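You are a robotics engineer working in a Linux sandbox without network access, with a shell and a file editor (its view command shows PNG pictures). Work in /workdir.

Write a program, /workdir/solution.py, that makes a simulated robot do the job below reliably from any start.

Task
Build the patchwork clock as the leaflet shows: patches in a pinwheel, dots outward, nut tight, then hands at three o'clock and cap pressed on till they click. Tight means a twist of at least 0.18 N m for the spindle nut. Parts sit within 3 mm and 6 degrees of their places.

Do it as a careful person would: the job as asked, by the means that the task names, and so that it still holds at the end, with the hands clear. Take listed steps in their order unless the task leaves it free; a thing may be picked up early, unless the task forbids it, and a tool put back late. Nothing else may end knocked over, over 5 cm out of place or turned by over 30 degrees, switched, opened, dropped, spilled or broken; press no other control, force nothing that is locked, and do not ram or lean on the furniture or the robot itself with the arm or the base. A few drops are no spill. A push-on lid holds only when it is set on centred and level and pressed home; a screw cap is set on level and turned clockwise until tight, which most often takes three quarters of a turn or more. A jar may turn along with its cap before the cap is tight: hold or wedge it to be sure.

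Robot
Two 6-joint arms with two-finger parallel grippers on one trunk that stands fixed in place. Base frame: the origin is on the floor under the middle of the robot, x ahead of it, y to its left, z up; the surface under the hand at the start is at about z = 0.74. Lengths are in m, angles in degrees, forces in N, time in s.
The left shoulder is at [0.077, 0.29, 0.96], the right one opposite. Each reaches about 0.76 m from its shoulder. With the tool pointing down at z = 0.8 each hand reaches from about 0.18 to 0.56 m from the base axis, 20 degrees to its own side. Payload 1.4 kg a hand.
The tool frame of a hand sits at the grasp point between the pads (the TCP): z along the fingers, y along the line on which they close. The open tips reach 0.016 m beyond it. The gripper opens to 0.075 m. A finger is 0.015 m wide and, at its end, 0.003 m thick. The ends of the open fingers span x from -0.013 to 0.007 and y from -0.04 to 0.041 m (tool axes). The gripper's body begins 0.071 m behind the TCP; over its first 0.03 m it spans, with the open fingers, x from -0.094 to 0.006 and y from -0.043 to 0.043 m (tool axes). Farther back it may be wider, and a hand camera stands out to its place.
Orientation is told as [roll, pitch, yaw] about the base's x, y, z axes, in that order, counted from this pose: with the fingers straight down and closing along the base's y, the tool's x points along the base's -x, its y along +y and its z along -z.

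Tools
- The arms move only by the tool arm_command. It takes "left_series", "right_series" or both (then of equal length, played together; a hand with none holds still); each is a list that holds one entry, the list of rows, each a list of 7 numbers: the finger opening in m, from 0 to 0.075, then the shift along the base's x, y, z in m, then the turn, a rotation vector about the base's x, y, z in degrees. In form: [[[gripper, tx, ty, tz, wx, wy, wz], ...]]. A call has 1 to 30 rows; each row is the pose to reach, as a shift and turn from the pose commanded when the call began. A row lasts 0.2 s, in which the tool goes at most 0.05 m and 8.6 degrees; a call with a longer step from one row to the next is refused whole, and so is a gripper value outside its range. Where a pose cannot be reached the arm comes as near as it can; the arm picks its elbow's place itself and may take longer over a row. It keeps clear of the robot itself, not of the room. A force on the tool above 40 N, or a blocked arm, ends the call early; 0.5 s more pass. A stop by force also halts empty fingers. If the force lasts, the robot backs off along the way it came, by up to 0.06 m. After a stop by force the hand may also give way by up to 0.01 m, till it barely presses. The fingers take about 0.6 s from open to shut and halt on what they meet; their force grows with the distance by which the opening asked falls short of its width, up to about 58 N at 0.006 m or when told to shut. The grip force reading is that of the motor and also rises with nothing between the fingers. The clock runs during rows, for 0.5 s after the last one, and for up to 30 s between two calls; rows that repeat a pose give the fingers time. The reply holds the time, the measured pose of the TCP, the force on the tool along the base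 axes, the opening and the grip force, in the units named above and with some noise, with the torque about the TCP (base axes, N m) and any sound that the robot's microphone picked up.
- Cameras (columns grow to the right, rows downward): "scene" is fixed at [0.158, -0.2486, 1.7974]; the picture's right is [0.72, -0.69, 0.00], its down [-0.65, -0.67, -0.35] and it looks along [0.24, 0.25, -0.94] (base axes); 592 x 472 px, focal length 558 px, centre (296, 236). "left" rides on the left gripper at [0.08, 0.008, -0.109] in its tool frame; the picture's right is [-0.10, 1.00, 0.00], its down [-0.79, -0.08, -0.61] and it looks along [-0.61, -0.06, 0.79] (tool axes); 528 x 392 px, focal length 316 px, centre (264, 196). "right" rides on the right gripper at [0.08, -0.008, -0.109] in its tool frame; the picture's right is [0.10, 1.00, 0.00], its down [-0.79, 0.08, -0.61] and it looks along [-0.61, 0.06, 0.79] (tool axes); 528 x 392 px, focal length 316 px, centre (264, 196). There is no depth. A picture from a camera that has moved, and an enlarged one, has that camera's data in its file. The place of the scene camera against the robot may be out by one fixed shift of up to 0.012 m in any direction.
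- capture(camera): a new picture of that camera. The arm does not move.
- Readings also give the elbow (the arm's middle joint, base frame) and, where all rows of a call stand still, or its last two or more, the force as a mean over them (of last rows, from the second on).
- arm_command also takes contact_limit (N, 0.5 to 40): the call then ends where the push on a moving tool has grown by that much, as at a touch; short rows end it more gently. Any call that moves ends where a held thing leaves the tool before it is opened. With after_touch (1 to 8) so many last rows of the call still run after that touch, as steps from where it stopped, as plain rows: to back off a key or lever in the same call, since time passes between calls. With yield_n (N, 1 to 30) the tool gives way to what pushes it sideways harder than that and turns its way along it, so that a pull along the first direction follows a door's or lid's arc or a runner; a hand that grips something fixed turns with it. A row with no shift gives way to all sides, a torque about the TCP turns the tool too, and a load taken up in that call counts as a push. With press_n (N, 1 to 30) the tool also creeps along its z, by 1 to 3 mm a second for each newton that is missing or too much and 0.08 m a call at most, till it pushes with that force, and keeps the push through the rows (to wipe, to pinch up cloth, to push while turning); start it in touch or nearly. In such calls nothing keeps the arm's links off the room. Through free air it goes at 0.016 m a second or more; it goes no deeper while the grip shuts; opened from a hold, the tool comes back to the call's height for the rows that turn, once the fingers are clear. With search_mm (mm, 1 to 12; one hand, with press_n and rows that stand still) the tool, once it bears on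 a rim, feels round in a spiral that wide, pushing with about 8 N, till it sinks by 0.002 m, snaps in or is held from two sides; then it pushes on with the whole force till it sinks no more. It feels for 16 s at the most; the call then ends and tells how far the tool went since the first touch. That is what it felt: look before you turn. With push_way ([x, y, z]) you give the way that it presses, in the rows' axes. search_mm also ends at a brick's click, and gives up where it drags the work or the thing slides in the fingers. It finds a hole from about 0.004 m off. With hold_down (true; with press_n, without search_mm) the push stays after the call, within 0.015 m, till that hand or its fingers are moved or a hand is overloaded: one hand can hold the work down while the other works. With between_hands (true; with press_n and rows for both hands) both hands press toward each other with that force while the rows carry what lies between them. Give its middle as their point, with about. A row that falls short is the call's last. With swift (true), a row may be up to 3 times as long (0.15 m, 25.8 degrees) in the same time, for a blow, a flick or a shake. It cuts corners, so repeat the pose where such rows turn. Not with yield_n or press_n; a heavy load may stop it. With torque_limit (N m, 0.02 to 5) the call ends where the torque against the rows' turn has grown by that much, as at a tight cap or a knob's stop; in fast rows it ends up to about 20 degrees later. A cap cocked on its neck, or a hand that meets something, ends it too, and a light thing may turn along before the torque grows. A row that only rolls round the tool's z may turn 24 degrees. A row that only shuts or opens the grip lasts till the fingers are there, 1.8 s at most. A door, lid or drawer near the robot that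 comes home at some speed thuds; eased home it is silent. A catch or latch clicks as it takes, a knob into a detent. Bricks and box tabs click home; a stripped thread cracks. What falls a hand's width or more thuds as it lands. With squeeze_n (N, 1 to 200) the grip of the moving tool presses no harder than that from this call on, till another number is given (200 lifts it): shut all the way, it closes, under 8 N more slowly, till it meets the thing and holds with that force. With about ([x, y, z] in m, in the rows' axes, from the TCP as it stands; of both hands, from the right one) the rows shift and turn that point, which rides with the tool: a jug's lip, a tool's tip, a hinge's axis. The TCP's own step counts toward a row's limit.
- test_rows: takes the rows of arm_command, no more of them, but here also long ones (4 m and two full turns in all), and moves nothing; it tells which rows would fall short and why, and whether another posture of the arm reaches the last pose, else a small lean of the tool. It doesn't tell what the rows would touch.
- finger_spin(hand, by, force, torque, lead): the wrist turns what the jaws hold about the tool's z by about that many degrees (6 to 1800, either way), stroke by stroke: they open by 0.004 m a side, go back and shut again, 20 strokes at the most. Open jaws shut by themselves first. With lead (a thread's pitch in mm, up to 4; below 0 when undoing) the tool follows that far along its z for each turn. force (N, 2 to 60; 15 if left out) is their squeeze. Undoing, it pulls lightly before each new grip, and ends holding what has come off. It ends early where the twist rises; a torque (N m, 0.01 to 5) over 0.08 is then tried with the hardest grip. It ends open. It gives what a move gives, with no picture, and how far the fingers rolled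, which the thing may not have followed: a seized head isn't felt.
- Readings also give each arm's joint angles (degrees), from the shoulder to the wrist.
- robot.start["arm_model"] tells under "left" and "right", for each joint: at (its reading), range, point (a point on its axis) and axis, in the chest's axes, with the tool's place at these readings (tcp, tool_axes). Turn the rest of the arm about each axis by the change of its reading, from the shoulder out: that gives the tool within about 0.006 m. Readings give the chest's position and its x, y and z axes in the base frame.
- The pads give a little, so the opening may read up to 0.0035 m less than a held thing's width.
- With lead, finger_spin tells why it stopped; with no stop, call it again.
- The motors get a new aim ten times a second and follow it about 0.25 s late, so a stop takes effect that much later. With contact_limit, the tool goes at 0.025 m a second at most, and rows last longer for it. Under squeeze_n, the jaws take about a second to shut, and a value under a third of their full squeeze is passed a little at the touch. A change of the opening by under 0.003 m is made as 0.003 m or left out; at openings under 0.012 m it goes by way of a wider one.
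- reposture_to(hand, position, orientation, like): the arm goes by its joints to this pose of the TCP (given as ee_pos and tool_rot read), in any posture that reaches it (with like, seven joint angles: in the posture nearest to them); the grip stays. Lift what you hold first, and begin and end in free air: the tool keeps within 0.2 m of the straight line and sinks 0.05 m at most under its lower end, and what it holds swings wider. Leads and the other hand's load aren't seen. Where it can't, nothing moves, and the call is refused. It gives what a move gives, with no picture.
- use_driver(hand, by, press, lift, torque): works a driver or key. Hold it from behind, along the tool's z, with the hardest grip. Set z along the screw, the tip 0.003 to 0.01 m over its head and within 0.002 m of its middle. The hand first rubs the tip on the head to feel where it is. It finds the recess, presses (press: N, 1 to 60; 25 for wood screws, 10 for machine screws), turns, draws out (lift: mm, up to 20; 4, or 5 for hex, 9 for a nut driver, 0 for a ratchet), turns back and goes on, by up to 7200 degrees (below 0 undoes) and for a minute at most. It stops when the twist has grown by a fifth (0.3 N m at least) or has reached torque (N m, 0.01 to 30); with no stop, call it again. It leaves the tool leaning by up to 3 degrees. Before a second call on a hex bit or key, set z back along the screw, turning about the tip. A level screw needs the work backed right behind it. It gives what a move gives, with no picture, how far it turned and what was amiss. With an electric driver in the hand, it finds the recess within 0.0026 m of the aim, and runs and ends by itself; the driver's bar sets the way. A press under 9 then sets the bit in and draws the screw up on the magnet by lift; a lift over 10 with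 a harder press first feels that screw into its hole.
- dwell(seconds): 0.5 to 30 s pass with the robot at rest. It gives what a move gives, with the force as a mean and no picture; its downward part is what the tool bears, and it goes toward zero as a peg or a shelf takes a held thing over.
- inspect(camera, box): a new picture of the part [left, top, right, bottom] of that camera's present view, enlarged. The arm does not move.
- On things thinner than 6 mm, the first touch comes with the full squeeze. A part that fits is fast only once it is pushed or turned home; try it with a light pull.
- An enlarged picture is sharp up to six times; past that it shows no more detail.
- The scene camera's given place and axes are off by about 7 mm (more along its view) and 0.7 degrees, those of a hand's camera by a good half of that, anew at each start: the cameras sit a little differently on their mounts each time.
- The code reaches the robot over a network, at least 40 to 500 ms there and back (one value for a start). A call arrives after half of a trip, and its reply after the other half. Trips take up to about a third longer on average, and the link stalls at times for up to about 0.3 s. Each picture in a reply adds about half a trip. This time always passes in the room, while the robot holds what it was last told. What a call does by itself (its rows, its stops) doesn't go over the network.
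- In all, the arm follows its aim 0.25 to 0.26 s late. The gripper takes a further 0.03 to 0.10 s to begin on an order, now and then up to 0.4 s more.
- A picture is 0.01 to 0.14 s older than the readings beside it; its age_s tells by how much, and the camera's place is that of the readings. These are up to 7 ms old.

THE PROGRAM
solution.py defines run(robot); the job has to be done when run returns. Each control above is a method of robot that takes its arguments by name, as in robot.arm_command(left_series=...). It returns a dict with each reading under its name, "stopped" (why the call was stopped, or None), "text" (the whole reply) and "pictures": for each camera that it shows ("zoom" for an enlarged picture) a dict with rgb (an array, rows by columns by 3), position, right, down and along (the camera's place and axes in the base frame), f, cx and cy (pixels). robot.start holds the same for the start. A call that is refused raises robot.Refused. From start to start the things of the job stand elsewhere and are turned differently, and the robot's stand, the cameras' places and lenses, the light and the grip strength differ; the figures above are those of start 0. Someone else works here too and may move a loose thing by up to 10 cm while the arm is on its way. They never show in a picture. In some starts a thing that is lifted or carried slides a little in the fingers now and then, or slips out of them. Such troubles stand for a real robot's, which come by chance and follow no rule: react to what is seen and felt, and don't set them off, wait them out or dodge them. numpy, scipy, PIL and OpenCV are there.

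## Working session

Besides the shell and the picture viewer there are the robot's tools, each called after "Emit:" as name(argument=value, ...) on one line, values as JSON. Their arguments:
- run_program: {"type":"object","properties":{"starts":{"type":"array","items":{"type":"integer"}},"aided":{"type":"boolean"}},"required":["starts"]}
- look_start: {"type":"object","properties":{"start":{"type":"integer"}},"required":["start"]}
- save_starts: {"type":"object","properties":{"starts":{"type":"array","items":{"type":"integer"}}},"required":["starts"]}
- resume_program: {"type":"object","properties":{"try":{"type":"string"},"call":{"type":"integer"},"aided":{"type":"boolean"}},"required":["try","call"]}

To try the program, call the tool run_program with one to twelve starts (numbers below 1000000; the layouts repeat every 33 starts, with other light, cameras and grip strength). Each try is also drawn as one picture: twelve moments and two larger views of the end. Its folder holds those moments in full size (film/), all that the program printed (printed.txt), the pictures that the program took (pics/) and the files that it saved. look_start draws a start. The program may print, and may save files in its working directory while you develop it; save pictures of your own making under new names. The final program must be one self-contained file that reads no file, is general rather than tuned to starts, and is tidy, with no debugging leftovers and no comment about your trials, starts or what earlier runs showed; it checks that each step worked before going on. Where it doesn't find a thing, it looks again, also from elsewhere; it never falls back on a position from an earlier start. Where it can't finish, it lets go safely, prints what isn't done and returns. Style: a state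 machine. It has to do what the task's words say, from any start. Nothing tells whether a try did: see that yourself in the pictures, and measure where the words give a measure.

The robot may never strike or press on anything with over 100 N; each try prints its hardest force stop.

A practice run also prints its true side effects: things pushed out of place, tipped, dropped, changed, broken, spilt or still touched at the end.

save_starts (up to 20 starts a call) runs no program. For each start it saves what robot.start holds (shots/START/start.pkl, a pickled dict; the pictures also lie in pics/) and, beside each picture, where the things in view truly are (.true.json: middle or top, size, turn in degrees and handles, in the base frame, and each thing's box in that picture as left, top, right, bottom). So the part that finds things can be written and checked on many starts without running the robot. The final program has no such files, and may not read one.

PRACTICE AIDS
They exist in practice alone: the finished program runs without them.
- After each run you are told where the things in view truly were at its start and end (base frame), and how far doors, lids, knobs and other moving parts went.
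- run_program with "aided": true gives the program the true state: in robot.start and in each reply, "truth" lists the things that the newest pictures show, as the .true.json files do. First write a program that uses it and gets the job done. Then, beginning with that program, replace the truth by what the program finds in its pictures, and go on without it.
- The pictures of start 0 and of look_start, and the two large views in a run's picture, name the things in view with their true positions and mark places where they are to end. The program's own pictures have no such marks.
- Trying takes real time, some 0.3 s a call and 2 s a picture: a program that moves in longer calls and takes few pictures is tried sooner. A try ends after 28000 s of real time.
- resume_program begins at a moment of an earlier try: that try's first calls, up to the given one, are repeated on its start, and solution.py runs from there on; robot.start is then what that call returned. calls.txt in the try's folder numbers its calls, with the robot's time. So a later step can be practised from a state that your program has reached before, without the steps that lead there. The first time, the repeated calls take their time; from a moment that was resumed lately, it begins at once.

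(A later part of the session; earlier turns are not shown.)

```bash
cd /workdir && cat src/e_world.py
```

```text
from d_arm import *  #DEV


# ---------------------------------------------------------------- the parts and the bench

FASTENED = ("nut", "hand", "cap")


class Part:
    """A part, where it is (None while that is unknown) and how it is gripped and seated."""

    def __init__(self, kind, name, shape, seats, tips, entry, symmetry=360):
        self.kind, self.name, self.shape = kind, name, shape
        self.seats = seats          # poses in the clock's frame, any of which will do
        self.tips = tips            # height of the fingertips over its foot
        self.entry = entry          # height over its seat at which it first meets the clock
        self.symmetry = symmetry    # the turn after which it looks the same; 0 if it is round
        self.body = shape.pieces[-1].corners
        self.hub = self.body.mean(0)
        self.foot = shape.corners[:, 2].min()
        self.on_spindle = kind not in ("strip", "patch")
        self.T = self.seat = self.last_seen = None
        self.fastened, self.attempts, self.relays, self.failed_grasps = False, 0, 0, []

    def above(self, seat, gap=None):
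        """A pose on the way down to a seat, by a gap over the entry and clear of the spindle."""
        if gap is None:
            gap = SPINDLE_TOP + 16 - seat[2, 3] - self.foot - self.entry
        return shifted(seat, (self.entry + gap) * Z + unit(seat[:3, 3] * (1, 1, 0)) * np.clip((gap - 3) / 2, 0, 8))

    def sits(self, T, seat):
        """Whether a pose in the clock's frame is that of a seat."""
        error = np.abs(step_between(seat, self.turned_like(T, seat)))
        tilt = 12 if self.on_spindle else 3
        return (error < (2, 2, 1.5, tilt, tilt, 3.5)).all() and (self.fastened or self.kind not in FASTENED)

    def across(self, way):
        """The direction in the part's frame that fingers which close roughly one way come to lie along."""
        if self.kind in FASTENED and abs(way[2]) < 0.8:
            return unit(way * (1, 1, 0))
        return np.sign(way) * (np.abs(way) == np.abs(way).max())

    def lose(self):
        if self.T is not None:
            self.last_seen = self.T[:3, 3]
        self.T = self.seat = None

    def resting_rotations(self, tumbled):
        if tumbled:
            leans = [rx(90), rx(180)]
            if self.symmetry == 360:
                leans += [rx(-90), rx(135), rx(-135), ry(90), ry(-90), ry(18), ry(-18), rx(18), rx(-18)]
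        elif self.kind == "hand":
            leans = [rx(a) for a in (0, 40, -40, 90, -90, 180)] + [ry(20), ry(-25)]
        else:
            leans = [rx(a) for a in ((0, 43, -43) if self.kind == "strip" else (0,))]
        return [rz(yaw) @ lean for lean in leans for yaw in range(0, 360 if tumbled else self.symmetry or 1, 10)]

    def turned_like(self, T, other):
        """Of the poses that look the same as T, the one nearest to another."""
        yaw = yaw_of(inv(T) @ other)
        return T @ pose(rz(yaw - wrap(yaw, self.symmetry) if self.symmetry else yaw))

    def upright(self, T):
        """The square and the nut are alike on both faces; a round part is taken to lean along its x."""
        if self.kind in ("square", "nut") and T[2, 2] < 0:
            T = T @ pose(rx(180), 2 * self.shape.middle)
        return T if self.symmetry else T @ pose(rz(math.atan2(T[2, 1], T[2, 0]) / DEG))


def parts_in_order():
    def seats(x, y, z, yaws):
        return [pose(rz(yaw), rz(yaw) @ (x, y, z)) for yaw in yaws]

    quarters, all_round = range(0, 360, 90), range(0, 360, 15)
    return [
        Part("square", "centre square", square_shape(), seats(0, 0, 0, quarters), 6, SPINDLE_TOP, 90),
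        *[Part("strip", f"strip {i + 1}", strip_shape(), seats(PITCH, 0, 0, quarters), 1.5, 6) for i in range(4)],
        *[Part("patch", f"{colour} patch", patch_shape(colour), seats(PITCH, PITCH, 0, [-90 * i]), 9.5, 8)
          for i, colour in enumerate(("red", "teal", "yellow", "blue"))],
        Part("nut", "nut", nut_shape(), seats(0, 0, 18, all_round), 1.5, SPINDLE_TOP - 18, 0),
        Part("hand", "hour hand", hand_shape(9, 3.84, 32.7, 6.5, 46.5), seats(0, 0, 29, [-90]), 1.5,
             SPINDLE_TOP - 29),
        Part("hand", "minute hand", hand_shape(8, 2.86, 49.2, 4, 69), seats(0, 0, 39, [0]), 1.5, SPINDLE_TOP - 39),
        Part("cap", "cap", cap_shape(), seats(0, 0, 49, all_round), 1.5, SPINDLE_TOP - 49, 0),
    ]


class Slab:
    """A level board or bar on which parts lie."""

    def __init__(self, T, half):
        self.T, self.half = T, np.array(half, float)
        across = [np.linspace(-half, half, int(half / 2) + 1) for half in self.half]
        self.skin = apply(T, at_height(np.array(list(itertools.product(*across))), 0))

    def level(self, points, margin):
        inside = (np.abs(apply(inv(self.T), points)[:, :2]) < self.half + margin).all(1)
        return np.where(inside, self.T[2, 3], TABLE)


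class Bench:
    """What is known of the things on the table."""

    CELLS = np.mgrid[150:750:2.0, -550:600:2.0, TABLE + 6:TABLE + 7].T[0].swapaxes(0, 1)
    TAB = at_height(np.array(list(itertools.product((97, 101), (-10, -7, 7, 10)))), -7)

    def __init__(self):
        self.parts, self.clock_shape = parts_in_order(), clock_shape()
        self.clock, self.clock_lost, self.tab_votes = None, True, np.zeros(4)
        self.slabs, self.board_edges = [], np.zeros((2, *self.CELLS.shape[:2]), np.float32)

    def pose_of(self, part):
        return part.T if part.seat is None else self.clock @ part.seat

    def bodies(self, but=None):
        things = [(part.shape, self.pose_of(part)) for part in self.parts] + [(self.clock_shape, self.clock)]
        return [(shape, T) for shape, T in things if T is not None and shape is not but]

    def hulls(self, but, near, radius=150):
        return [hull for shape, T in self.bodies(but) if norm(T[:3, 3] - near) < radius for hull in shape.hulls(T)]

    def obstacles(self, but=None):
        return np.vstack([apply(T, shape.skin) for shape, T in self.bodies(but)] + [slab.skin for slab in self.slabs])

    def level(self, points, margin=0.0):
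        return np.max([np.full(len(points), TABLE)] + [slab.level(points, margin) for slab in self.slabs], axis=0)

    def over_clock(self, point, margin=0.0):
        return np.abs(apply(inv(self.clock), point)[:2]).max() < 82 + margin

    def near_leaflet(self, points):
        """The leaflet leans back behind the parts board."""
        return (points[:, 0] > self.slabs[1].T[0, 3] + 200 + 0.25 * (points[:, 2] - TABLE)).any()

    def free_seats(self, part):
        taken = [other.seat for other in self.parts if other.seat is not None and other.kind == part.kind == "strip"]
        return [seat for seat in part.seats if all(norm(seat[:3, 3] - T[:3, 3]) > 10 for T in taken)]

    def note_seated(self, part, T):
        """Records a part as seated if its pose in the clock's frame is that of a free seat."""
        for seat in self.free_seats(part):
            if part.sits(T, seat):
                part.T, part.seat = None, seat
        return part.seat is not None

    def threaded(self, part, T):
        """Whether the spindle goes through the part at a pose."""
        x, y, z = apply(inv(self.clock), T[:3, 3])
        return part.on_spindle and math.hypot(x, y) < 7 and z < SPINDLE_TOP - 1

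    # The clock

    def track_clock(self, view, slack=5.0):
        """Fits the clock near where it is thought to be."""
        view = view.behind(self.hulls(self.clock_shape, self.clock[:3, 3]))
        fit = Fit(view, self.clock_shape, inv(view.camera) @ self.clock, slack, (slack, 1.0))
        show("clock", fit)  #DEV
        if fit.score < 0.55 or fit.share_seen < 0.06:
            return None
        self.clock = levelled(fit.in_room)
        return fit

    def find_clock(self, view):
        """Looks for the clock anywhere in a view."""
        fit = clock_fit(view, self.clock_shape)
        if fit:
            quarters = round(((0 if self.clock is None else yaw_of(self.clock)) - yaw_of(fit.in_room)) / 90)
            fit.T = fit.T @ pose(rz(90 * quarters))
            self.clock, self.clock_lost = levelled(fit.in_room), False
        show("find clock", *[fit] if fit else [], view=view)  #DEV
        return fit

    def note_tab(self, fit):
        for quarter in range(4):
            points = apply(fit.in_room @ pose(rz(90 * quarter)), self.TAB)
            self.tab_votes[quarter] += (fit.view.shows(points) * (fit.view.colour_at("red", points) - 0.4)).mean()

    # The boards

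    def note_boards(self, view):
        cells = self.CELLS.reshape(-1, 3)
        image = sample(view.image, view.project(apply(inv(view.camera), self.CELLS))) + 10
        rays = unit(apply(inv(view.camera), cells))
        clock = self.clock_shape.pieces[-1].moved(inv(view.camera) @ self.clock)
        seen = (view.shows(cells) & np.isinf(clock.entry(rays, 3))).reshape(image.shape[:2])
        seen = cv2.erode(seen.astype(np.uint8), np.ones((5, 5), np.uint8))
        self.board_edges += edge_field(np.log(image[..., 0]) - 0.7 * np.log(image[..., 2]), seen, 0.02), seen

    def map_boards(self):
        """The patch board lies left of the clock; the parts board, with a bar along its near side, right of it."""
        field = cv2.GaussianBlur(self.board_edges[0] / (self.board_edges[1] + 0.5), (0, 0), 0.8)
        middles, self.slabs = self.CELLS[80:-80, 80:-80], []
        for half, side in ((100, 1), (115, -1)):
            found = []
            for yaw in range(-20, 21):
                outline = rectangle(half, half) @ rz(yaw)[:2, :2].T / 2 + 80
                drawn = cv2.fillConvexPoly(np.zeros((161, 161), np.float32),
                                           np.rint(outline[:, ::-1] * 8).astype(np.int32), 1, shift=3)
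                match = cv2.matchTemplate(field, drawn, cv2.TM_CCORR)
                match *= (middles[..., 1] - self.clock[1, 3]) * side > 80
                found.append((match.max(), yaw, tuple(middles.reshape(-1, 3)[match.argmax()])))
            _, yaw, middle = max(found)
            self.slabs.append(Slab(pose(rz(yaw), middle), (half, half)))
            note("board", max(found)[0], yaw, np.array(middle))  #DEV
        self.slabs.append(Slab(self.slabs[1].T @ pose(p=(-95, 0, 7)), (11, 101)))

    # The loose parts

    def scan(self, arm, wanted=None):
        """Checks the things that an arm's camera shows, and looks there for the missing ones."""
        view = arm.look()
        eye = view.camera[:3, 3]
        if view.shows(apply(self.clock, RIM_DOTS)).sum() >= 4 and angle(eye - self.clock[:3, 3], Z) < 62:
            if not self.track_clock(view):
                self.find_clock(view)
        for part in self.parts:
            if part.T is not None and view.shows(apply(part.T, part.shape.corners)).all():
                behind = view.behind(self.hulls(part.shape, part.T[:3, 3]))
                fit = followed(behind, part.shape, part.T, 12)
                if fit.score < 0.4 and fit.share_seen > 0.8 and angle(eye - part.T[:3, 3], Z) < 65:
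                    note("lost", part.name, fit.score)  #DEV
                    part.lose()
        for colour in dict.fromkeys(part.shape.colour for part in self.missing()):
            tumbled = wanted is not None and wanted.shape.colour == colour
            area = np.prod(np.ptp(self.missing(colour)[0].shape.corners, axis=0)[:2])
            places = spots(view, colour, TABLE + 14, 0.07 * area, 2.5 * area)
            for place in [place for place in places if on_bench(place) and not self.explained(view, place, colour)][:6]:
                raised = eye + (place - eye) * (CLOCK_FLOOR + 22 - eye[2]) / (place[2] - eye[2])
                for spot in [raised] * int(self.over_clock(raised, 10)) + [place]:
                    if self.missing(colour) and not self.explained(view, spot, colour):
                        self.identify(arm, spot, self.missing(colour), tumbled)
        show("scan", view=view)  #DEV
        return view

    def close_look(self, arm, part, T, slack, spread=(4, 4)):
        """Fits a part near a pose in an enlarged picture."""
        view = arm.zoom(apply(T, part.shape.corners), 6 + slack).behind(self.hulls(part.shape, T[:3, 3]))
        fit = followed(view, part.shape, T, slack, spread)
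        if fit.score < 0.55 or slack > 2:
            fit = polished(fit)
        show(part.name, fit)  #DEV
        return fit

    def recheck_round(self, arm, part, sighted):
        """Maps a part and its neighbours anew; the shift that they have in common is the arm's own error."""
        seen = {part: sighted}
        for other in self.parts:
            if other is not part and other.T is not None:
                T = shifted(other.T, (sighted - part.T)[:3, 3])
                corners = apply(T, other.shape.corners)
                if norm(corners - sighted[:3, 3], axis=1).min() < 60 and arm.shows(corners).mean() > 0.7:
                    fit = self.close_look(arm, other, T, 5)
                    if fit.score > 0.55:
                        seen[other] = other.turned_like(fit.in_room, T)
                    elif fit.score < 0.3 and fit.share_seen > 0.7:
                        note("lost near", other.name, fit.score)  #DEV
                        other.lose()
        drift = np.median([(T - each.T)[:3, 3] for each, T in seen.items()], axis=0)
        for each, T in seen.items():
            each.T = self.rested(each, shifted(T, -drift))

    def missing(self, colour=None):
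        return [part for part in self.parts if self.pose_of(part) is None and colour in (None, part.shape.colour)]

    def explained(self, view, place, colour):
        """Whether a spot of colour belongs to a thing that is known already."""
        hulls = [Hull(apply(T, shape.corners)) for shape, T in self.bodies(self.clock_shape)
                 if shape.colour == colour or not self.over_clock(T[:3, 3])]
        hulls += self.clock_shape.hulls(self.clock)[:3]
        into_camera = inv(view.camera)
        ray = unit(apply(into_camera, place))[None]
        return np.isfinite(first_hit([hull.moved(into_camera) for hull in hulls], ray, 2))[0]

    def identify(self, arm, place, candidates, tumbled):
        """Takes a close look at a place and records the candidate that lies there, if any."""
        view = arm.zoom(place[None], 0.75 * max(part.shape.span for part in candidates) + 6)
        found = []
        for part in {part.shape.span: part for part in reversed(candidates)}.values():
            behind = view.behind(self.hulls(part.shape, place))
            for lean in {False, tumbled}:
                starts = guesses(view, part.shape, place, part.resting_rotations(lean))
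                fits = [Fit(behind, part.shape, T, 3) for T in starts[:8 if lean or part.kind == "hand" else 3]]
                fit = max(fits, key=by_score)
                if fit.score > 0.3:
                    fit = polished(fit)
                    height = apply(fit.in_room, part.shape.corners)[:, 2].min() - TABLE
                    highest = 75 if self.over_clock(fit.in_room[:3, 3], 10) else 22
                    note("identify", part.name, lean, fit.score, fit.share_seen, height, fit.in_room[:3, 3], tilt_of(fit.in_room))  #DEV
                    if fit.share_seen > 0.7 and -14 < height < highest:
                        found.append((fit.score - 0.05 * lean, fit, part))
        score, fit, part = max(found, key=lambda entry: entry[0], default=(0, None, None))
        show("identify " + candidates[0].name, *[fit] if fit else [], view=view)  #DEV
        if score > 0.5:
            part.T = self.rested(part, part.upright(fit.in_room))

    def rested(self, part, T):
        """A seen pose, moved up or down until the part rests on what is under it."""
        if tilt_of(T) < (10 if part.kind == "cap" else 4):
            T = pose(turn_onto(T[:3, 2], Z) @ T[:3, :3], T[:3, 3])
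        if not self.slabs or self.over_clock(T[:3, 3], 10):
            return T
        points = apply(T, part.shape.skin)
        rises = [(self.level(points, margin) - points[:, 2]).max() for margin in (-5, 5)]
        return shifted(T, Z * np.clip(np.clip(0, *rises), -7, 14))
```

```bash
cd /workdir && cat src/f_plan.py
```

```text
from e_world import *  #DEV


# ---------------------------------------------------------------- planning

HOVER = 32.0
RELAY_COST = 3.0
PITCHES = (-42, -30, -20, -10, 0, 6, 12, 18, 24, 30, 36, 42)
TUMBLED = 52.0
TRUNK_FRONT, TRUNK_TOP = 165.0, 960.0
FINGER_Z, FINGER_REAR, FINGER_THICKNESS = np.array(FINGER_SECTIONS)[::-1].T


def gripper_corners(opening):
    half = [(x, opening / 2 + y, z) for z, rear, thick in FINGER_SECTIONS
            for x in (rear, FINGER_FRONT) for y in (0, thick)]
    half = np.array(half + [(6, 48, -57), (-94, 48, -57), (99, 32, -94), (113, 32, -114)])
    return np.r_[half, half * (1, -1, 1)]


def clearance(T, narrowest, widest, points):
    """How far the gripper stays from some points while its fingers move between two openings."""
    x, y, z = apply(inv(T), points).T
    y = np.abs(y)
    finger = np.max([x - FINGER_FRONT, 0.75 * (np.interp(z, FINGER_Z, FINGER_REAR) - x), narrowest / 2 - y,
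                     y - widest / 2 - np.interp(z, FINGER_Z, FINGER_THICKNESS), z - FINGER_Z[-1]], axis=0)
    palm = np.max([np.abs(x + 44) - 53, y - 51, z + 54], axis=0)
    camera = np.max([np.abs(x - 56) - 60, y - 36, z + 88], axis=0)
    return np.min([finger, palm, camera], initial=50)


OUTER_CORNERS = gripper_corners(50)


def strain(arm, T):
    """The cost of a tool pose for its nearness to the ends of the joints' ranges and to the trunk."""
    q = arm.joints_for(T)
    if q is None or T[1, 3] * arm.side < -230:
        return math.inf
    cost = 2.5 * np.exp(-np.minimum(q - LOWEST, HIGHEST - q) / (5, 5, 8, 4, 5, 5)).sum()
    if T[0, 3] < 380:
        corners = apply(forward(arm.side, q), OUTER_CORNERS)
        gap = np.maximum(corners[:, 0] - TRUNK_FRONT, corners[:, 2] - TRUNK_TOP).min()
        cost += 4 * math.exp(-gap / 10) if gap > -10 else math.inf
    return cost


def grasp_pose(part, azimuth, pitch, along=0.0):
    """The tool in the part's frame; the azimuth is the way that the camera faces."""
    R = ry(-pitch) @ DOWN
    lowest = min((R @ (x, 0, FINGER_Z[-1]))[2] for x in (FINGER_FRONT, FINGER_REAR[-1]))
    pad = R @ (0.5 + max(pitch, 0) / 12, 0, 12)
    return pose(rz(azimuth)) @ pose(R, (along - pad[0], 0, part.tips - lowest))


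def width_across(part, grasp):
    return np.ptp(part.body @ grasp[:3, 1])


@dataclass
class Choice:
    """An arm, a pose (its meaning is the planner's), the opening that has room there, and a cost."""
    cost: float = math.inf
    arm: Arm = None
    T: np.ndarray = None
    opening: float = WIDE_OPEN


def cheapest(choices):
    return min([Choice(), *choices], key=lambda choice: choice.cost)


class Planner:
    """Weighs the ways to take one part and to put it somewhere."""

    def __init__(self, bench, arms, part):
        self.bench, self.arms, self.part = bench, arms, part
        self.points = bench.obstacles(part.shape)
        self._near = {}

    def room(self, T, width, rise):
        """The cost of a tool pose and of the way to it for their nearness to things, and the best opening."""
        key = tuple(np.rint(T[:2, 3] / 40))
        if key not in self._near:
            self._near[key] = self.points[norm(self.points[:, :2] - np.multiply(key, 40), axis=1) < 140]
        points, found = self._near[key], []
        corners = apply(T, gripper_corners(width + 10))
        if corners[:, 2].min() < TABLE - 0.5 or self.bench.near_leaflet(corners):
            return math.inf, 0
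        points = points[points[:, 2] > corners[:, 2].min() - 0.5]
        for spare, penalty in ((8, 0), (5, 0.3), (3, 1.0)):
            opening = min(width + 2 * spare, WIDE_OPEN)
            gap = min(clearance(shifted(T, rise * share), width, opening, points) for share in (0, 0.35))
            found.append((penalty + 4 * math.exp(-gap / 1.5) if gap > -1.5 else math.inf, opening))
            if gap > 4:
                break
        return min(found)

    def grasps(self, any_way=False):
        """Grasps with their costs; any_way adds those that are only fit for moving the part about."""
        part = self.part
        azimuths = {"square": range(0, 360, 90), "patch": range(0, 360, 90),
                    "strip": range(0, 360, 90 if any_way else 180),
                    "hand": (0, 12, -12, 25, -25, 180, 168, 192, 155, 205)}.get(part.kind, range(0, 360, 15))
        for azimuth, pitch in itertools.product(azimuths, PITCHES):
            for along in (0, -10) if part.kind in ("strip", "patch") and not any_way else (0,):
                grasp = grasp_pose(part, azimuth, pitch, along)
                yield ((pitch - 6) / 26) ** 2 if any_way else self.unfitness(grasp) - along / 25, grasp

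    def unfitness(self, grasp):
        """The cost of seating a part with a grasp that gives the camera a poor view of it."""
        pitch = math.atan2(-grasp[2, 0], -grasp[2, 2]) / DEG
        askew = abs(math.asin(np.clip(grasp[0, 1], -1, 1))) / DEG
        if self.part.kind == "strip" and askew > 30:
            return math.inf
        return ((pitch - 6) / 14) ** 2 + (self.part.kind == "hand") * (askew / 35) ** 2

    def taking(self, arm, T, grasp):
        """The best way to close on the part at a pose; the choice's pose is the tool's in the part's frame."""
        tool, width, found = T @ grasp, width_across(self.part, grasp), []
        slope = math.asin(tool[2, 1]) / DEG
        pivot = pose(p=apply(tool, 12 * Z))
        for roll, lift in [(0, 0)] if tilt_of(T) < 1 else itertools.product((0, slope / 2, slope), (0, 2.5)):
            rolled = pivot @ pose(turn(unit(np.cross(Z, tool[:3, 1])) * roll), lift * Z) @ inv(pivot) @ tool
            rise = way_out(rolled)
            cost = (roll / 12) ** 2 + lift / 4 + (angle(rolled[:3, 2], -Z) / 50) ** 2 + strain(arm, rolled)
            if cost < math.inf and strain(arm, shifted(rolled, rise)) < math.inf:
                crowding, opening = self.room(rolled, width + 9 * abs(roll) * DEG, rise)
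                found.append(Choice(cost + crowding, arm, inv(T) @ rolled, opening))
        return cheapest(found)

    def seating(self, arm, grasp):
        """The best seat for the part when it is held so; the choice's pose is the seat."""
        width, found = width_across(self.part, grasp), []
        for seat in self.bench.free_seats(self.part):
            tool = self.bench.clock @ seat @ grasp
            cost = strain(arm, self.bench.clock @ self.part.above(seat) @ grasp)
            if cost < math.inf:
                found.append((max(cost, strain(arm, tool)), seat, tool))
        best = Choice()
        for cost, seat, tool in sorted(found, key=lambda entry: entry[0]):
            if cost + 0.05 < best.cost:
                crowding, opening = self.room(tool, width, 30 * Z)
                best = cheapest([best, Choice(cost + crowding, arm, seat, opening)])
        return best

    @cached_property
    def seatable(self):
        """Each arm and grasp with which the part could be seated, with its cost."""
        found, known = [], {}
        for arm, (cost, grasp) in itertools.product(self.arms, self.grasps()):
            key = (arm.name, round(grasp[2, 0], 3)) if self.part.symmetry < 360 else len(known)
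            if key not in known:
                known[key] = self.seating(arm, grasp).cost
            found.append((cost + known[key], arm, grasp))
        return sorted((entry for entry in found if entry[0] < math.inf), key=lambda entry: entry[0])

    def direct(self, T, limit=math.inf):
        """The best way to take the part from a pose straight to its seat."""
        best = Choice()
        for cost, arm, grasp in self.seatable:
            if cost + 0.1 < min(best.cost, limit):
                choice = self.taking(arm, T, grasp)
                best = cheapest([best, replace(choice, cost=choice.cost + cost + self.shunned(arm, grasp))])
        return best

    def shunned(self, arm, grasp):
        return sum(1.5 for name, failed in self.part.failed_grasps
                   if name == arm.name and norm(step_between(failed, grasp)[3:]) < 20)

    @cached_property
    def free_places(self):
        """Level places with room round them, those that are easiest for both arms first."""
        cells = np.array(list(itertools.product(range(280, 500, 20), range(-200, 320, 20), [TABLE])), float)
        things = self.points[self.points[:, 2] > TABLE + 6.5]
        gaps = cKDTree(things[:, :2]).query(cells[:, :2])[0] - norm(self.part.shape.corners[:, :2], axis=1).max()
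        levels = np.array([self.bench.level(cells, margin) for margin in (-28, 28)])
        cells[:, 2] = levels[0]
        costs = np.hypot(cells[:, 0] - 60, np.abs(cells[:, 1]) + 300) / 40 + 6 * np.exp(-gaps / 20)
        places = []
        for i in np.argsort(costs):
            if gaps[i] > 10 and levels[0, i] == levels[1, i] and not self.bench.over_clock(cells[i]):
                if len(places) < 3 and all(norm(cells[i] - place) > 65 for place in places):
                    places.append(cells[i])
        return places

    @cached_property
    def stages(self):
        """Poses on the table from which the part could go straight to its seat, with the cost of that."""
        poses = [pose(rz(yaw), place - self.part.foot * Z) for place in self.free_places
                 for yaw in range(0, self.part.symmetry or 1, 30)]
        found = [(self.direct(T).cost, T) for T in poses]
        return sorted(((cost, T @ pose(rz(yaw))) for cost, T in found if cost < math.inf
                       for yaw in range(0, 360, self.part.symmetry or 30)), key=lambda entry: entry[0])

    def staging(self, arm, grasp):
        """The best place to set the part down when it is held so; the choice's pose is the part's."""
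        best, lowest = Choice(), apply(grasp, gripper_corners(width_across(self.part, grasp) + 10))[:, 2].min()
        for cost, T in self.stages:
            tool = T @ grasp
            tool[2, 3] += max(0, TABLE + 1 - T[2, 3] - lowest)
            cost += strain(arm, tool)
            if cost + 0.1 < best.cost and strain(arm, shifted(tool, way_out(tool))) < math.inf:
                crowding, opening = self.room(tool, width_across(self.part, grasp), way_out(tool))
                best = cheapest([best, Choice(cost + crowding, arm, T, opening)])
        return best

    def righting(self, arm, grasp):
        """The best way to let go of the part so that it falls toward upright; the choice's pose is the part's."""
        width, leans = width_across(self.part, grasp), []
        load, gripper = apply(inv(grasp), self.part.shape.corners), gripper_corners(width + 12)
        for pitch, roll in itertools.product(range(-48, 49, 8), range(-56, 57, 8)):
            R = ry(-pitch) @ rx(roll) @ DOWN
            fall = max(0, (load @ R[2]).min() - (gripper @ R[2]).min() + 1)
            tilt = tilt_of(self.part.upright(pose(R) @ inv(grasp)))
            leans.append((tilt / 8 + fall / 3 + abs(pitch) / 100, R, fall - (load @ R[2]).min()))
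        best = Choice()
        for cost, R, height in sorted(leans, key=lambda entry: entry[0])[:40]:
            for place, yaw in itertools.product(self.free_places, range(0, 360, 30)) if cost + 0.5 < best.cost else ():
                tool = pose(rz(yaw) @ R, place + height * Z - rz(yaw) @ R @ load.mean(0) * (1, 1, 0))
                effort = strain(arm, tool) + strain(arm, shifted(tool, way_out(tool)))
                if cost + effort < best.cost:
                    crowding, opening = self.room(tool, width, way_out(tool))
                    best = cheapest([best, Choice(cost + effort + crowding, arm, tool @ inv(grasp), opening)])
        return best

    def tumbled_grasp(self):
        """The grasp with which a part that lies on its side or back can be turned farthest toward upright."""
        part, found = self.part, []
        up = max((sign * axis for axis in (X, Y, Z) for sign in (1, -1)), key=lambda axis: part.T[2, :3] @ axis)
        depth = np.ptp(part.body @ up) / 2
        lying = pose(turn_onto(Z, up), part.hub - up * (min(depth - 2, 6) + part.tips))
        for arm, azimuth, pitch in itertools.product(self.arms, range(0, 360, 90), (-42, -25, 0, 15, 30, 42)):
            grasp = lying @ grasp_pose(part, azimuth, pitch)
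            choice = Choice() if part.kind == "hand" and abs(grasp[0, 1]) > 0.5 else self.taking(arm, part.T, grasp)
            if choice.arm:
                choice.cost += self.righting(arm, grasp).cost + self.shunned(arm, grasp)
                found.append(choice)
        return cheapest(found)

    def first_grasp(self):
        """The grasp that begins the best way to the seat, straight or by a stage on the table."""
        if tilt_of(self.part.T) > TUMBLED:
            return self.tumbled_grasp()
        if self.bench.threaded(self.part, self.part.T):
            return self.direct(self.part.T)
        best = self.direct(self.part.T)
        if self.seatable and best.cost > self.seatable[0][0] + RELAY_COST * (1 + self.part.relays):
            takings = []
            for arm, (cost, grasp) in itertools.product(self.arms, self.grasps(True)):
                choice = self.taking(arm, self.part.T, grasp)
                cost += choice.cost + self.shunned(arm, grasp) + RELAY_COST * (1 + self.part.relays)
                takings.append((replace(choice, cost=cost), grasp))
            for choice, grasp in sorted(takings, key=lambda entry: entry[0].cost):
                if self.stages and choice.cost + self.stages[0][0] + 0.2 < best.cost:
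                    best = cheapest([best, replace(choice, cost=choice.cost + self.staging(choice.arm, grasp).cost)])
        return best


def way_out(tool):
    """The step from a grasp to the pose from which it is approached."""
    return HOVER * unit(Z - 2 * tool[:3, 2])


def viewpoint(arm, target, distance, swing=0.0, roll=0.0, pitch=0.0):
    """Joint angles at which an arm's camera sees a point above its fingertips, leaning out as far as it must."""
    heading = math.atan2(target[1] - 300 * arm.side, target[0] - 60) / DEG
    sight = arm.mount[:3, :3] @ unit(np.array([0, -0.25, 1]))
    for ease, lean in itertools.product((1, 0.6, 0), (0, 6, -6, 12, -12, 18, -20, 24, 30, 36)):
        R = rz(heading + ease * swing) @ ry(-pitch - lean) @ rx(ease * roll) @ DOWN
        T = pose(R, target - R @ (arm.mount[:3, 3] + distance * sight))
        T[2, 3] = max(T[2, 3], CLOCK_FLOOR + SPINDLE_TOP + 55)
        q = arm.joints_for(T)
        if q is not None and T[1, 3] * arm.side > -180 and 200 < T[0, 3] < 570 and strain(arm, T) < 4:
            return q
    return None
```

```bash
cd /workdir && cat src/a_geometry.py src/b_shapes.py
```

```text
"""Builds the patchwork clock with two soft arms, guided by their hand cameras.

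Lengths are in millimetres and angles in degrees; metres appear only in the calls to the robot.
A pose is a 4 x 4 matrix.
"""
import copy
import itertools
import math
from dataclasses import dataclass, replace
from functools import cached_property

import cv2
import numpy as np
from scipy.optimize import least_squares
from scipy.spatial import ConvexHull, cKDTree

cv2.setNumThreads(1)

# ---------------------------------------------------------------- geometry

X, Y, Z = np.eye(3)
DOWN = np.diag([-1.0, 1.0, -1.0])
DEG = math.pi / 180
norm = np.linalg.norm


def unit(v):
    return v / np.maximum(norm(v, axis=-1, keepdims=True), 1e-12)


def rx(a):
    c, s = math.cos(a * DEG), math.sin(a * DEG)
    return np.array([[1, 0, 0], [0, c, -s], [0, s, c]])


def ry(a):
    c, s = math.cos(a * DEG), math.sin(a * DEG)
    return np.array([[c, 0, s], [0, 1, 0], [-s, 0, c]])


def rz(a):
    c, s = math.cos(a * DEG), math.sin(a * DEG)
    return np.array([[c, -s, 0], [s, c, 0], [0, 0, 1]])


def turn(vector):
    return cv2.Rodrigues(np.asarray(vector, float) * DEG)[0]


def turn_vector(R):
    v = np.array([R[2, 1] - R[1, 2], R[0, 2] - R[2, 0], R[1, 0] - R[0, 1]]) / 2
    sine, cosine = norm(v), (np.trace(R) - 1) / 2
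    if cosine < -0.99:
        return cv2.Rodrigues(np.ascontiguousarray(R))[0].ravel() / DEG
    return v * (math.atan2(sine, cosine) / max(sine, 1e-12) / DEG)


def turn_onto(a, b):
    """The shortest turn that takes direction a to direction b."""
    return turn(unit(np.cross(a, b) + 1e-11 * X) * angle(a, b))


def angle(a, b):
    return math.atan2(norm(np.cross(a, b)), np.dot(a, b)) / DEG


def wrap(a, period=360):
    return (a + period / 2) % period - period / 2


def pose(R=np.eye(3), p=(0, 0, 0)):
    T = np.eye(4)
    T[:3, :3], T[:3, 3] = R, p
    return T


def inv(T):
    return pose(T[:3, :3].T, -T[:3, :3].T @ T[:3, 3])


def apply(T, points):
    return np.asarray(points) @ T[:3, :3].T + T[:3, 3]


def shifted(T, shift):
    return pose(T[:3, :3], T[:3, 3] + shift)


def stepped(T, step):
    """T shifted by step[:3] and turned about its own origin by step[3:]."""
    return pose(turn(step[3:]) @ T[:3, :3], T[:3, 3] + step[:3])


def step_between(A, B):
    return np.r_[B[:3, 3] - A[:3, 3], turn_vector(B[:3, :3] @ A[:3, :3].T)]


def tilt_of(T):
    return angle(T[:3, 2], Z)


def yaw_of(T):
    return math.atan2(T[1, 0] - T[0, 1], T[0, 0] + T[1, 1]) / DEG


def levelled(T):
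    return pose(rz(yaw_of(T)), T[:3, 3])


def rectangle(half_x, half_y, x=0.0, y=0.0):
    return np.array([(1, 1), (-1, 1), (-1, -1), (1, -1)]) * (half_x, half_y) + (x, y)


def circle(radius, count=20, x=0.0, y=0.0):
    a = (np.arange(count) + 0.5) * 2 * math.pi / count
    return np.c_[np.cos(a), np.sin(a)] * radius + (x, y)


def at_height(outline, z):
    return np.c_[outline, np.full(len(outline), float(z))]


class Hull:
    """A convex body."""

    def __init__(self, corners, planes=None):
        self.corners = np.asarray(corners, float)
        if planes is None:
            planes = np.unique(ConvexHull(self.corners).equations.round(5), axis=0)
        self.planes = planes

    @classmethod
    def prism(cls, outline, bottom, top):
        return cls(np.r_[at_height(outline, bottom), at_height(outline, top)])

    def moved(self, T):
        return Hull(apply(T, self.corners), self.planes @ inv(T))

    def distance(self, points):
        """A lower bound of each point's distance, negative inside."""
        return (points @ self.planes[:, :3].T + self.planes[:, 3]).max(-1)

    def entry(self, rays, margin=0.0):
        """How far from the origin each unit ray enters the body; infinite for a miss."""
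        slope = rays @ self.planes[:, :3].T
        reach = (margin - self.planes[:, 3]) / np.where(np.abs(slope) < 1e-9, 1e-9, slope)
        enter = np.where(slope < 0, reach, 0).max(1)
        leave = np.where(slope >= 0, reach, np.inf).min(1)
        return np.where(enter < leave, enter, np.inf)


def first_hit(hulls, rays, margin=0.0):
    hit = np.full(len(rays), np.inf)
    for hull in hulls:
        hit = np.minimum(hit, hull.entry(rays, margin))
    return hit


from trace_dev import *  #DEV
from a_geometry import *  #DEV


# ---------------------------------------------------------------- what the things look like

OUTLINE, CREASE, LIGHT_INSIDE, DARK_INSIDE = range(4)
BODY, LIGHT, OTHER = 1, 2, 3
TABLE = 740.0
CLOCK_FLOOR = TABLE + 30
PITCH = 40.5
SPINDLE_TOP = 55.0
RIM_DOTS = np.array([rz(90 * quarter) @ (76, 43.88 * side, 4.45) for quarter in range(4) for side in (-1, 1)])


class Shape:
    """A rigid thing: convex pieces, marks on its faces and points along its edges."""

    def __init__(self, colour, spacing=2.0):
        self.colour, self.spacing = colour, spacing
        self.pieces, self.labels, self.marks, self.drums = [], [], [], []
        self.edges = np.zeros((0, 16))
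        self.solids = self.pieces

    @cached_property
    def corners(self):
        return np.vstack([piece.corners for piece in self.pieces])

    @cached_property
    def middle(self):
        return (self.corners.min(0) + self.corners.max(0)) / 2

    @cached_property
    def span(self):
        return norm(np.ptp(self.corners, axis=0))

    @cached_property
    def skin(self):
        """Points spread over the surface."""
        points = []
        for piece in self.solids:
            low, high = piece.corners.reshape(2, -1, 3)
            for ring in np.linspace(low, high, int(norm(high[0] - low[0]) / 7) + 2):
                for a, b in zip(ring, np.roll(ring, -1, 0)):
                    points += list(np.linspace(a, b, int(norm(b - a) / 4) + 2)[1:])
        return np.array(points)

    def hulls(self, T):
        return [piece.moved(T) for piece in self.solids]

    def _add(self, points, tangent, normal_a, normal_b, rounding, kind, weight):
        vectors = np.broadcast_arrays(points, tangent, normal_a, normal_b)
        numbers = np.tile([rounding, kind, weight, len(self.pieces) - 1], (len(points), 1))
        self.edges = np.vstack([self.edges, np.hstack([*vectors, numbers])])

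    def line(self, a, b, *rest):
        count = max(1, int(norm(b - a) / self.spacing))
        share = (np.arange(count)[:, None] + 1) / (count + 1)
        self._add(a + (b - a) * share, unit(b - a), *rest)

    def bulk(self, outline, bottom, top, label=OTHER):
        self.pieces.append(Hull.prism(outline, bottom, top))
        self.labels.append(label)
        return self

    def block(self, outline, bottom, top, rounding, foot_weight=1.0):
        """An upright convex prism with rounded edges; the outline runs anticlockwise."""
        self.bulk(outline, bottom, top, BODY)
        corners = at_height(outline, 0)
        out = np.cross(unit(np.roll(corners, -1, 0) - corners), Z)
        before = np.roll(out, 1, 0)
        corners -= rounding * (out + before) / (1 + (out * before).sum(1))[:, None]
        low, high = Z * (bottom + rounding), Z * (top - rounding)
        for a, b, side, last in zip(corners, np.roll(corners, -1, 0), out, before):
            self.line(a + high, b + high, side, Z, rounding, OUTLINE, 1)
            self.line(a + low, b + low, side, -Z, rounding, OUTLINE, foot_weight)
            if top - bottom > 2 * self.spacing:
                self.line(a + low, a + high, side, last, rounding, OUTLINE, foot_weight)
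        return self

    def rim(self, radius, z, slope_a, slope_b, rounding, weight=1.0):
        """A circular edge between two faces whose normals rise by the two slopes."""
        out = at_height(circle(1, int(2 * math.pi * radius / self.spacing)), 0)
        a, b = (out * math.cos(s * DEG) + Z * math.sin(s * DEG) for s in (slope_a, slope_b))
        self._add(out * radius + Z * z, np.cross(Z, out), a, b, rounding, OUTLINE, weight)
        return self

    def drum(self, radius, bottom, top, rounding):
        self.bulk(circle(radius), bottom, top, BODY)
        self.rim(radius - rounding, top - rounding, 0, 90, rounding)
        self.rim(radius - rounding, bottom + rounding, 0, -90, rounding)
        self.drums.append((radius, bottom + rounding, top - rounding, len(self.pieces) - 1))
        return self

    def mark(self, outline, z, kind, weight=1.0, facing=1):
        """A print or an opening on a level face; the outline runs anticlockwise."""
        corners = at_height(outline, z)
        for a, b in zip(corners, np.roll(corners, -1, 0)):
            self.line(a, b, np.cross(unit(b - a), Z), Z * facing, 0, kind, weight)
        self.marks.append((corners, Z * facing, LIGHT if kind == LIGHT_INSIDE else OTHER))
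        return self

    def bore(self, radius, height, weight):
        """A hole right through, whose wall has the colour of the faces."""
        outline = circle(radius, 24)[::-1]
        return self.mark(outline, height, CREASE, weight).mark(outline, 0, CREASE, weight, -1)

    def visible_edges(self, T):
        """Points, tangents, outward directions, kinds, weights and glossiness, for a camera at the origin."""
        eye = inv(T)[:3, 3]
        point, tangent, a, b = (self.edges[:, i:i + 3] for i in range(0, 12, 3))
        rounding, kind, weight, owner = self.edges[:, 12:].T
        sight = unit(eye - point)
        front_a, front_b = (a * sight).sum(1), (b * sight).sum(1)
        solid = kind == OUTLINE
        crease = solid & (np.minimum(front_a, front_b) > 0.15)
        keep = np.where(solid, crease | (front_a * front_b < 0), front_b > 0.15)
        across = unit(np.cross(tangent, sight))
        across *= np.sign((across * (a + b)).sum(1))[:, None]
        point = point + np.where(crease[:, None], unit(a + b), across) * rounding[:, None]
        glossy = (kind <= CREASE) & (front_b > 0) & (b[:, 2] != 0)
        rows = [np.c_[point, tangent, np.where((solid & ~crease)[:, None], across, a), np.where(crease, CREASE, kind),
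                      np.where(crease, 0.4, 1) * weight, owner, glossy][keep]]
        for radius, bottom, top, piece in self.drums:
            if norm(eye[:2]) > 1.5 * radius:
                for side in (-1, 1):
                    out = rz(side * math.acos(radius / norm(eye[:2])) / DEG) @ unit(eye * (1, 1, 0))
                    rows.append([[*(out * radius + Z * z), *Z, *out, OUTLINE, 1, piece, 0]
                                 for z in np.linspace(bottom, top, 7)[1:-1]])
        rows = np.vstack(rows)
        point = apply(T, rows[:, :3])
        keep = rows[:, 10] > 0
        if len(self.pieces) > 1:
            rays, distance = unit(point), norm(point, axis=1)
            for i, piece in enumerate(self.pieces):
                hit = np.where(rows[:, 11] == i, np.inf, piece.moved(T).entry(rays, 0.2))
                keep &= hit > distance
                if self.labels[i] == BODY:
                    keep &= np.isinf(hit) | (rows[:, 9] != OUTLINE)
        rows, R = rows[keep], T[:3, :3]
        return point[keep], rows[:, 3:6] @ R.T, rows[:, 6:9] @ R.T, rows[:, 9], rows[:, 10], rows[:, 12]


def patch_shape(colour):
    """The cream half lies on the side of +y and -x."""
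    shape = Shape(colour, 2.5).bulk(rectangle(14.5, 14.5), -6, 0).block(rectangle(28, 28), 0, 18, 1.1)
    return shape.mark(rectangle(27, 27)[:3], 18.25, LIGHT_INSIDE)


def strip_shape():
    """The dot lies toward +x."""
    shape = Shape("brown").bulk(rectangle(14.5, 5.5), -6, 0).block(rectangle(28, 11.3), 0, 8.1, 1.2)
    return shape.mark(circle(5.05, 20, 19), 8.5, LIGHT_INSIDE)


def square_shape():
    shape = Shape("green", 1.3).block(rectangle(11.3, 11.3), 0, 18, 0.8)
    return shape.mark(circle(5.65), 18, DARK_INSIDE, 0.6).mark(circle(5.65), 0, DARK_INSIDE, 0.6, -1)


def nut_shape():
    return Shape("brass", 1.0).drum(12.6, 0, 9, 0.6).bore(5.44, 9, 1.5)


def cap_shape():
    return Shape("red", 0.7).drum(7, 0, 10.4, 0.1).mark(circle(1.9, 12), 0, DARK_INSIDE, 1, -1)


def hand_shape(radius, hole, widest, width, tip):
    """The blade leaves the foot of the hub toward +x."""
    blade = [(radius - 2, 2.9), (radius - 2, -2.9), (widest, -width), (tip, 0), (widest, width)]
    return Shape("black", 1.0).block(np.array(blade), 0, 1.8, 0).drum(radius, 0, 9, 0.7).bore(hole, 9, 0.8)


def clock_shape():
    """The origin is at the spindle's foot, and x points to twelve o'clock."""
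    shape = Shape("wood", 5.0).bulk(rectangle(12, 15, 94), -12, -6)
    shape.bulk(circle(5, 8), 0, 28.5).bulk(circle(3.2, 8), 28.5, SPINDLE_TOP)
    shape.solids = shape.pieces + [Hull.prism(rectangle(82, 82), -12, -0.6)]
    shape.block(rectangle(82.1, 82.1), -12, 4.5, 0.8, 0.3)
    for quarter in range(4):
        R = rz(90 * quarter)[:2, :2].T
        shape.solids.append(Hull.prism(rectangle(6, 82, 76) @ R, 0, 4.5))
        shape.mark(rectangle(15.25, 15.25, PITCH, PITCH) @ R, 0, DARK_INSIDE, 0.8)
        shape.mark(rectangle(15.25, 6.2, PITCH) @ R, 0, DARK_INSIDE, 0.8)
    shape.mark(rectangle(70, 70), 4.5, DARK_INSIDE, 0.3)
    for x, y, z in RIM_DOTS:
        shape.mark(circle(2.45, 10, x, y), z, DARK_INSIDE, 2)
    return shape


def fingers_shape(opening):
    """The outlines of the fingers that their own camera sees, in the tool's frame."""
    shape = Shape("black", 0.8)
    lines = [((6.5, 2.66, 14), (6.5, 7.41, -12.55), Y, 1), ((6.5, 7.41, -12.55), (6.5, 16.77, -35), Y, 0.5),
             ((-7.38, 0, 14), (-37.73, 0, -30), -Y, 0.3), ((5.5, 0, 15.8), (5.5, 2.45, 15.8), X, 8)]
    for mirror, (a, b, out, weight) in itertools.product([(1, 1, 1), (1, -1, 1)], lines):
        shape.line((a + Y * opening / 2) * mirror, (b + Y * opening / 2) * mirror, out * mirror, X, 0,
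                   DARK_INSIDE, weight)
    return shape


# Height along the tool's z, rear edge along its x and thickness, for sections through a finger.
FINGER_SECTIONS = [(15.8, -5, 2.7), (-12.5, -28, 7.8), (-30, -45, 15.5), (-42, -63, 23), (-48, -88, 36),
                   (-71, -90, 41)]
FINGER_FRONT = 6.5


def finger_hulls(side):
    rings = [[(x, side * y, z) for x in (rear, FINGER_FRONT) for y in (0, thick)]
             for z, rear, thick in FINGER_SECTIONS]
    return [Hull(a + b) for a, b in zip(rings, rings[1:])]


FINGERS = {side: finger_hulls(side) for side in (-1, 1)}
PALM = Hull.prism(rectangle(50, 48, -44), -90, -57)


def gripper_hulls(opening, T=np.eye(4)):
    return [PALM.moved(T)] + [hull.moved(T @ pose(p=Y * side * opening / 2))
                              for side in (-1, 1) for hull in FINGERS[side]]
```

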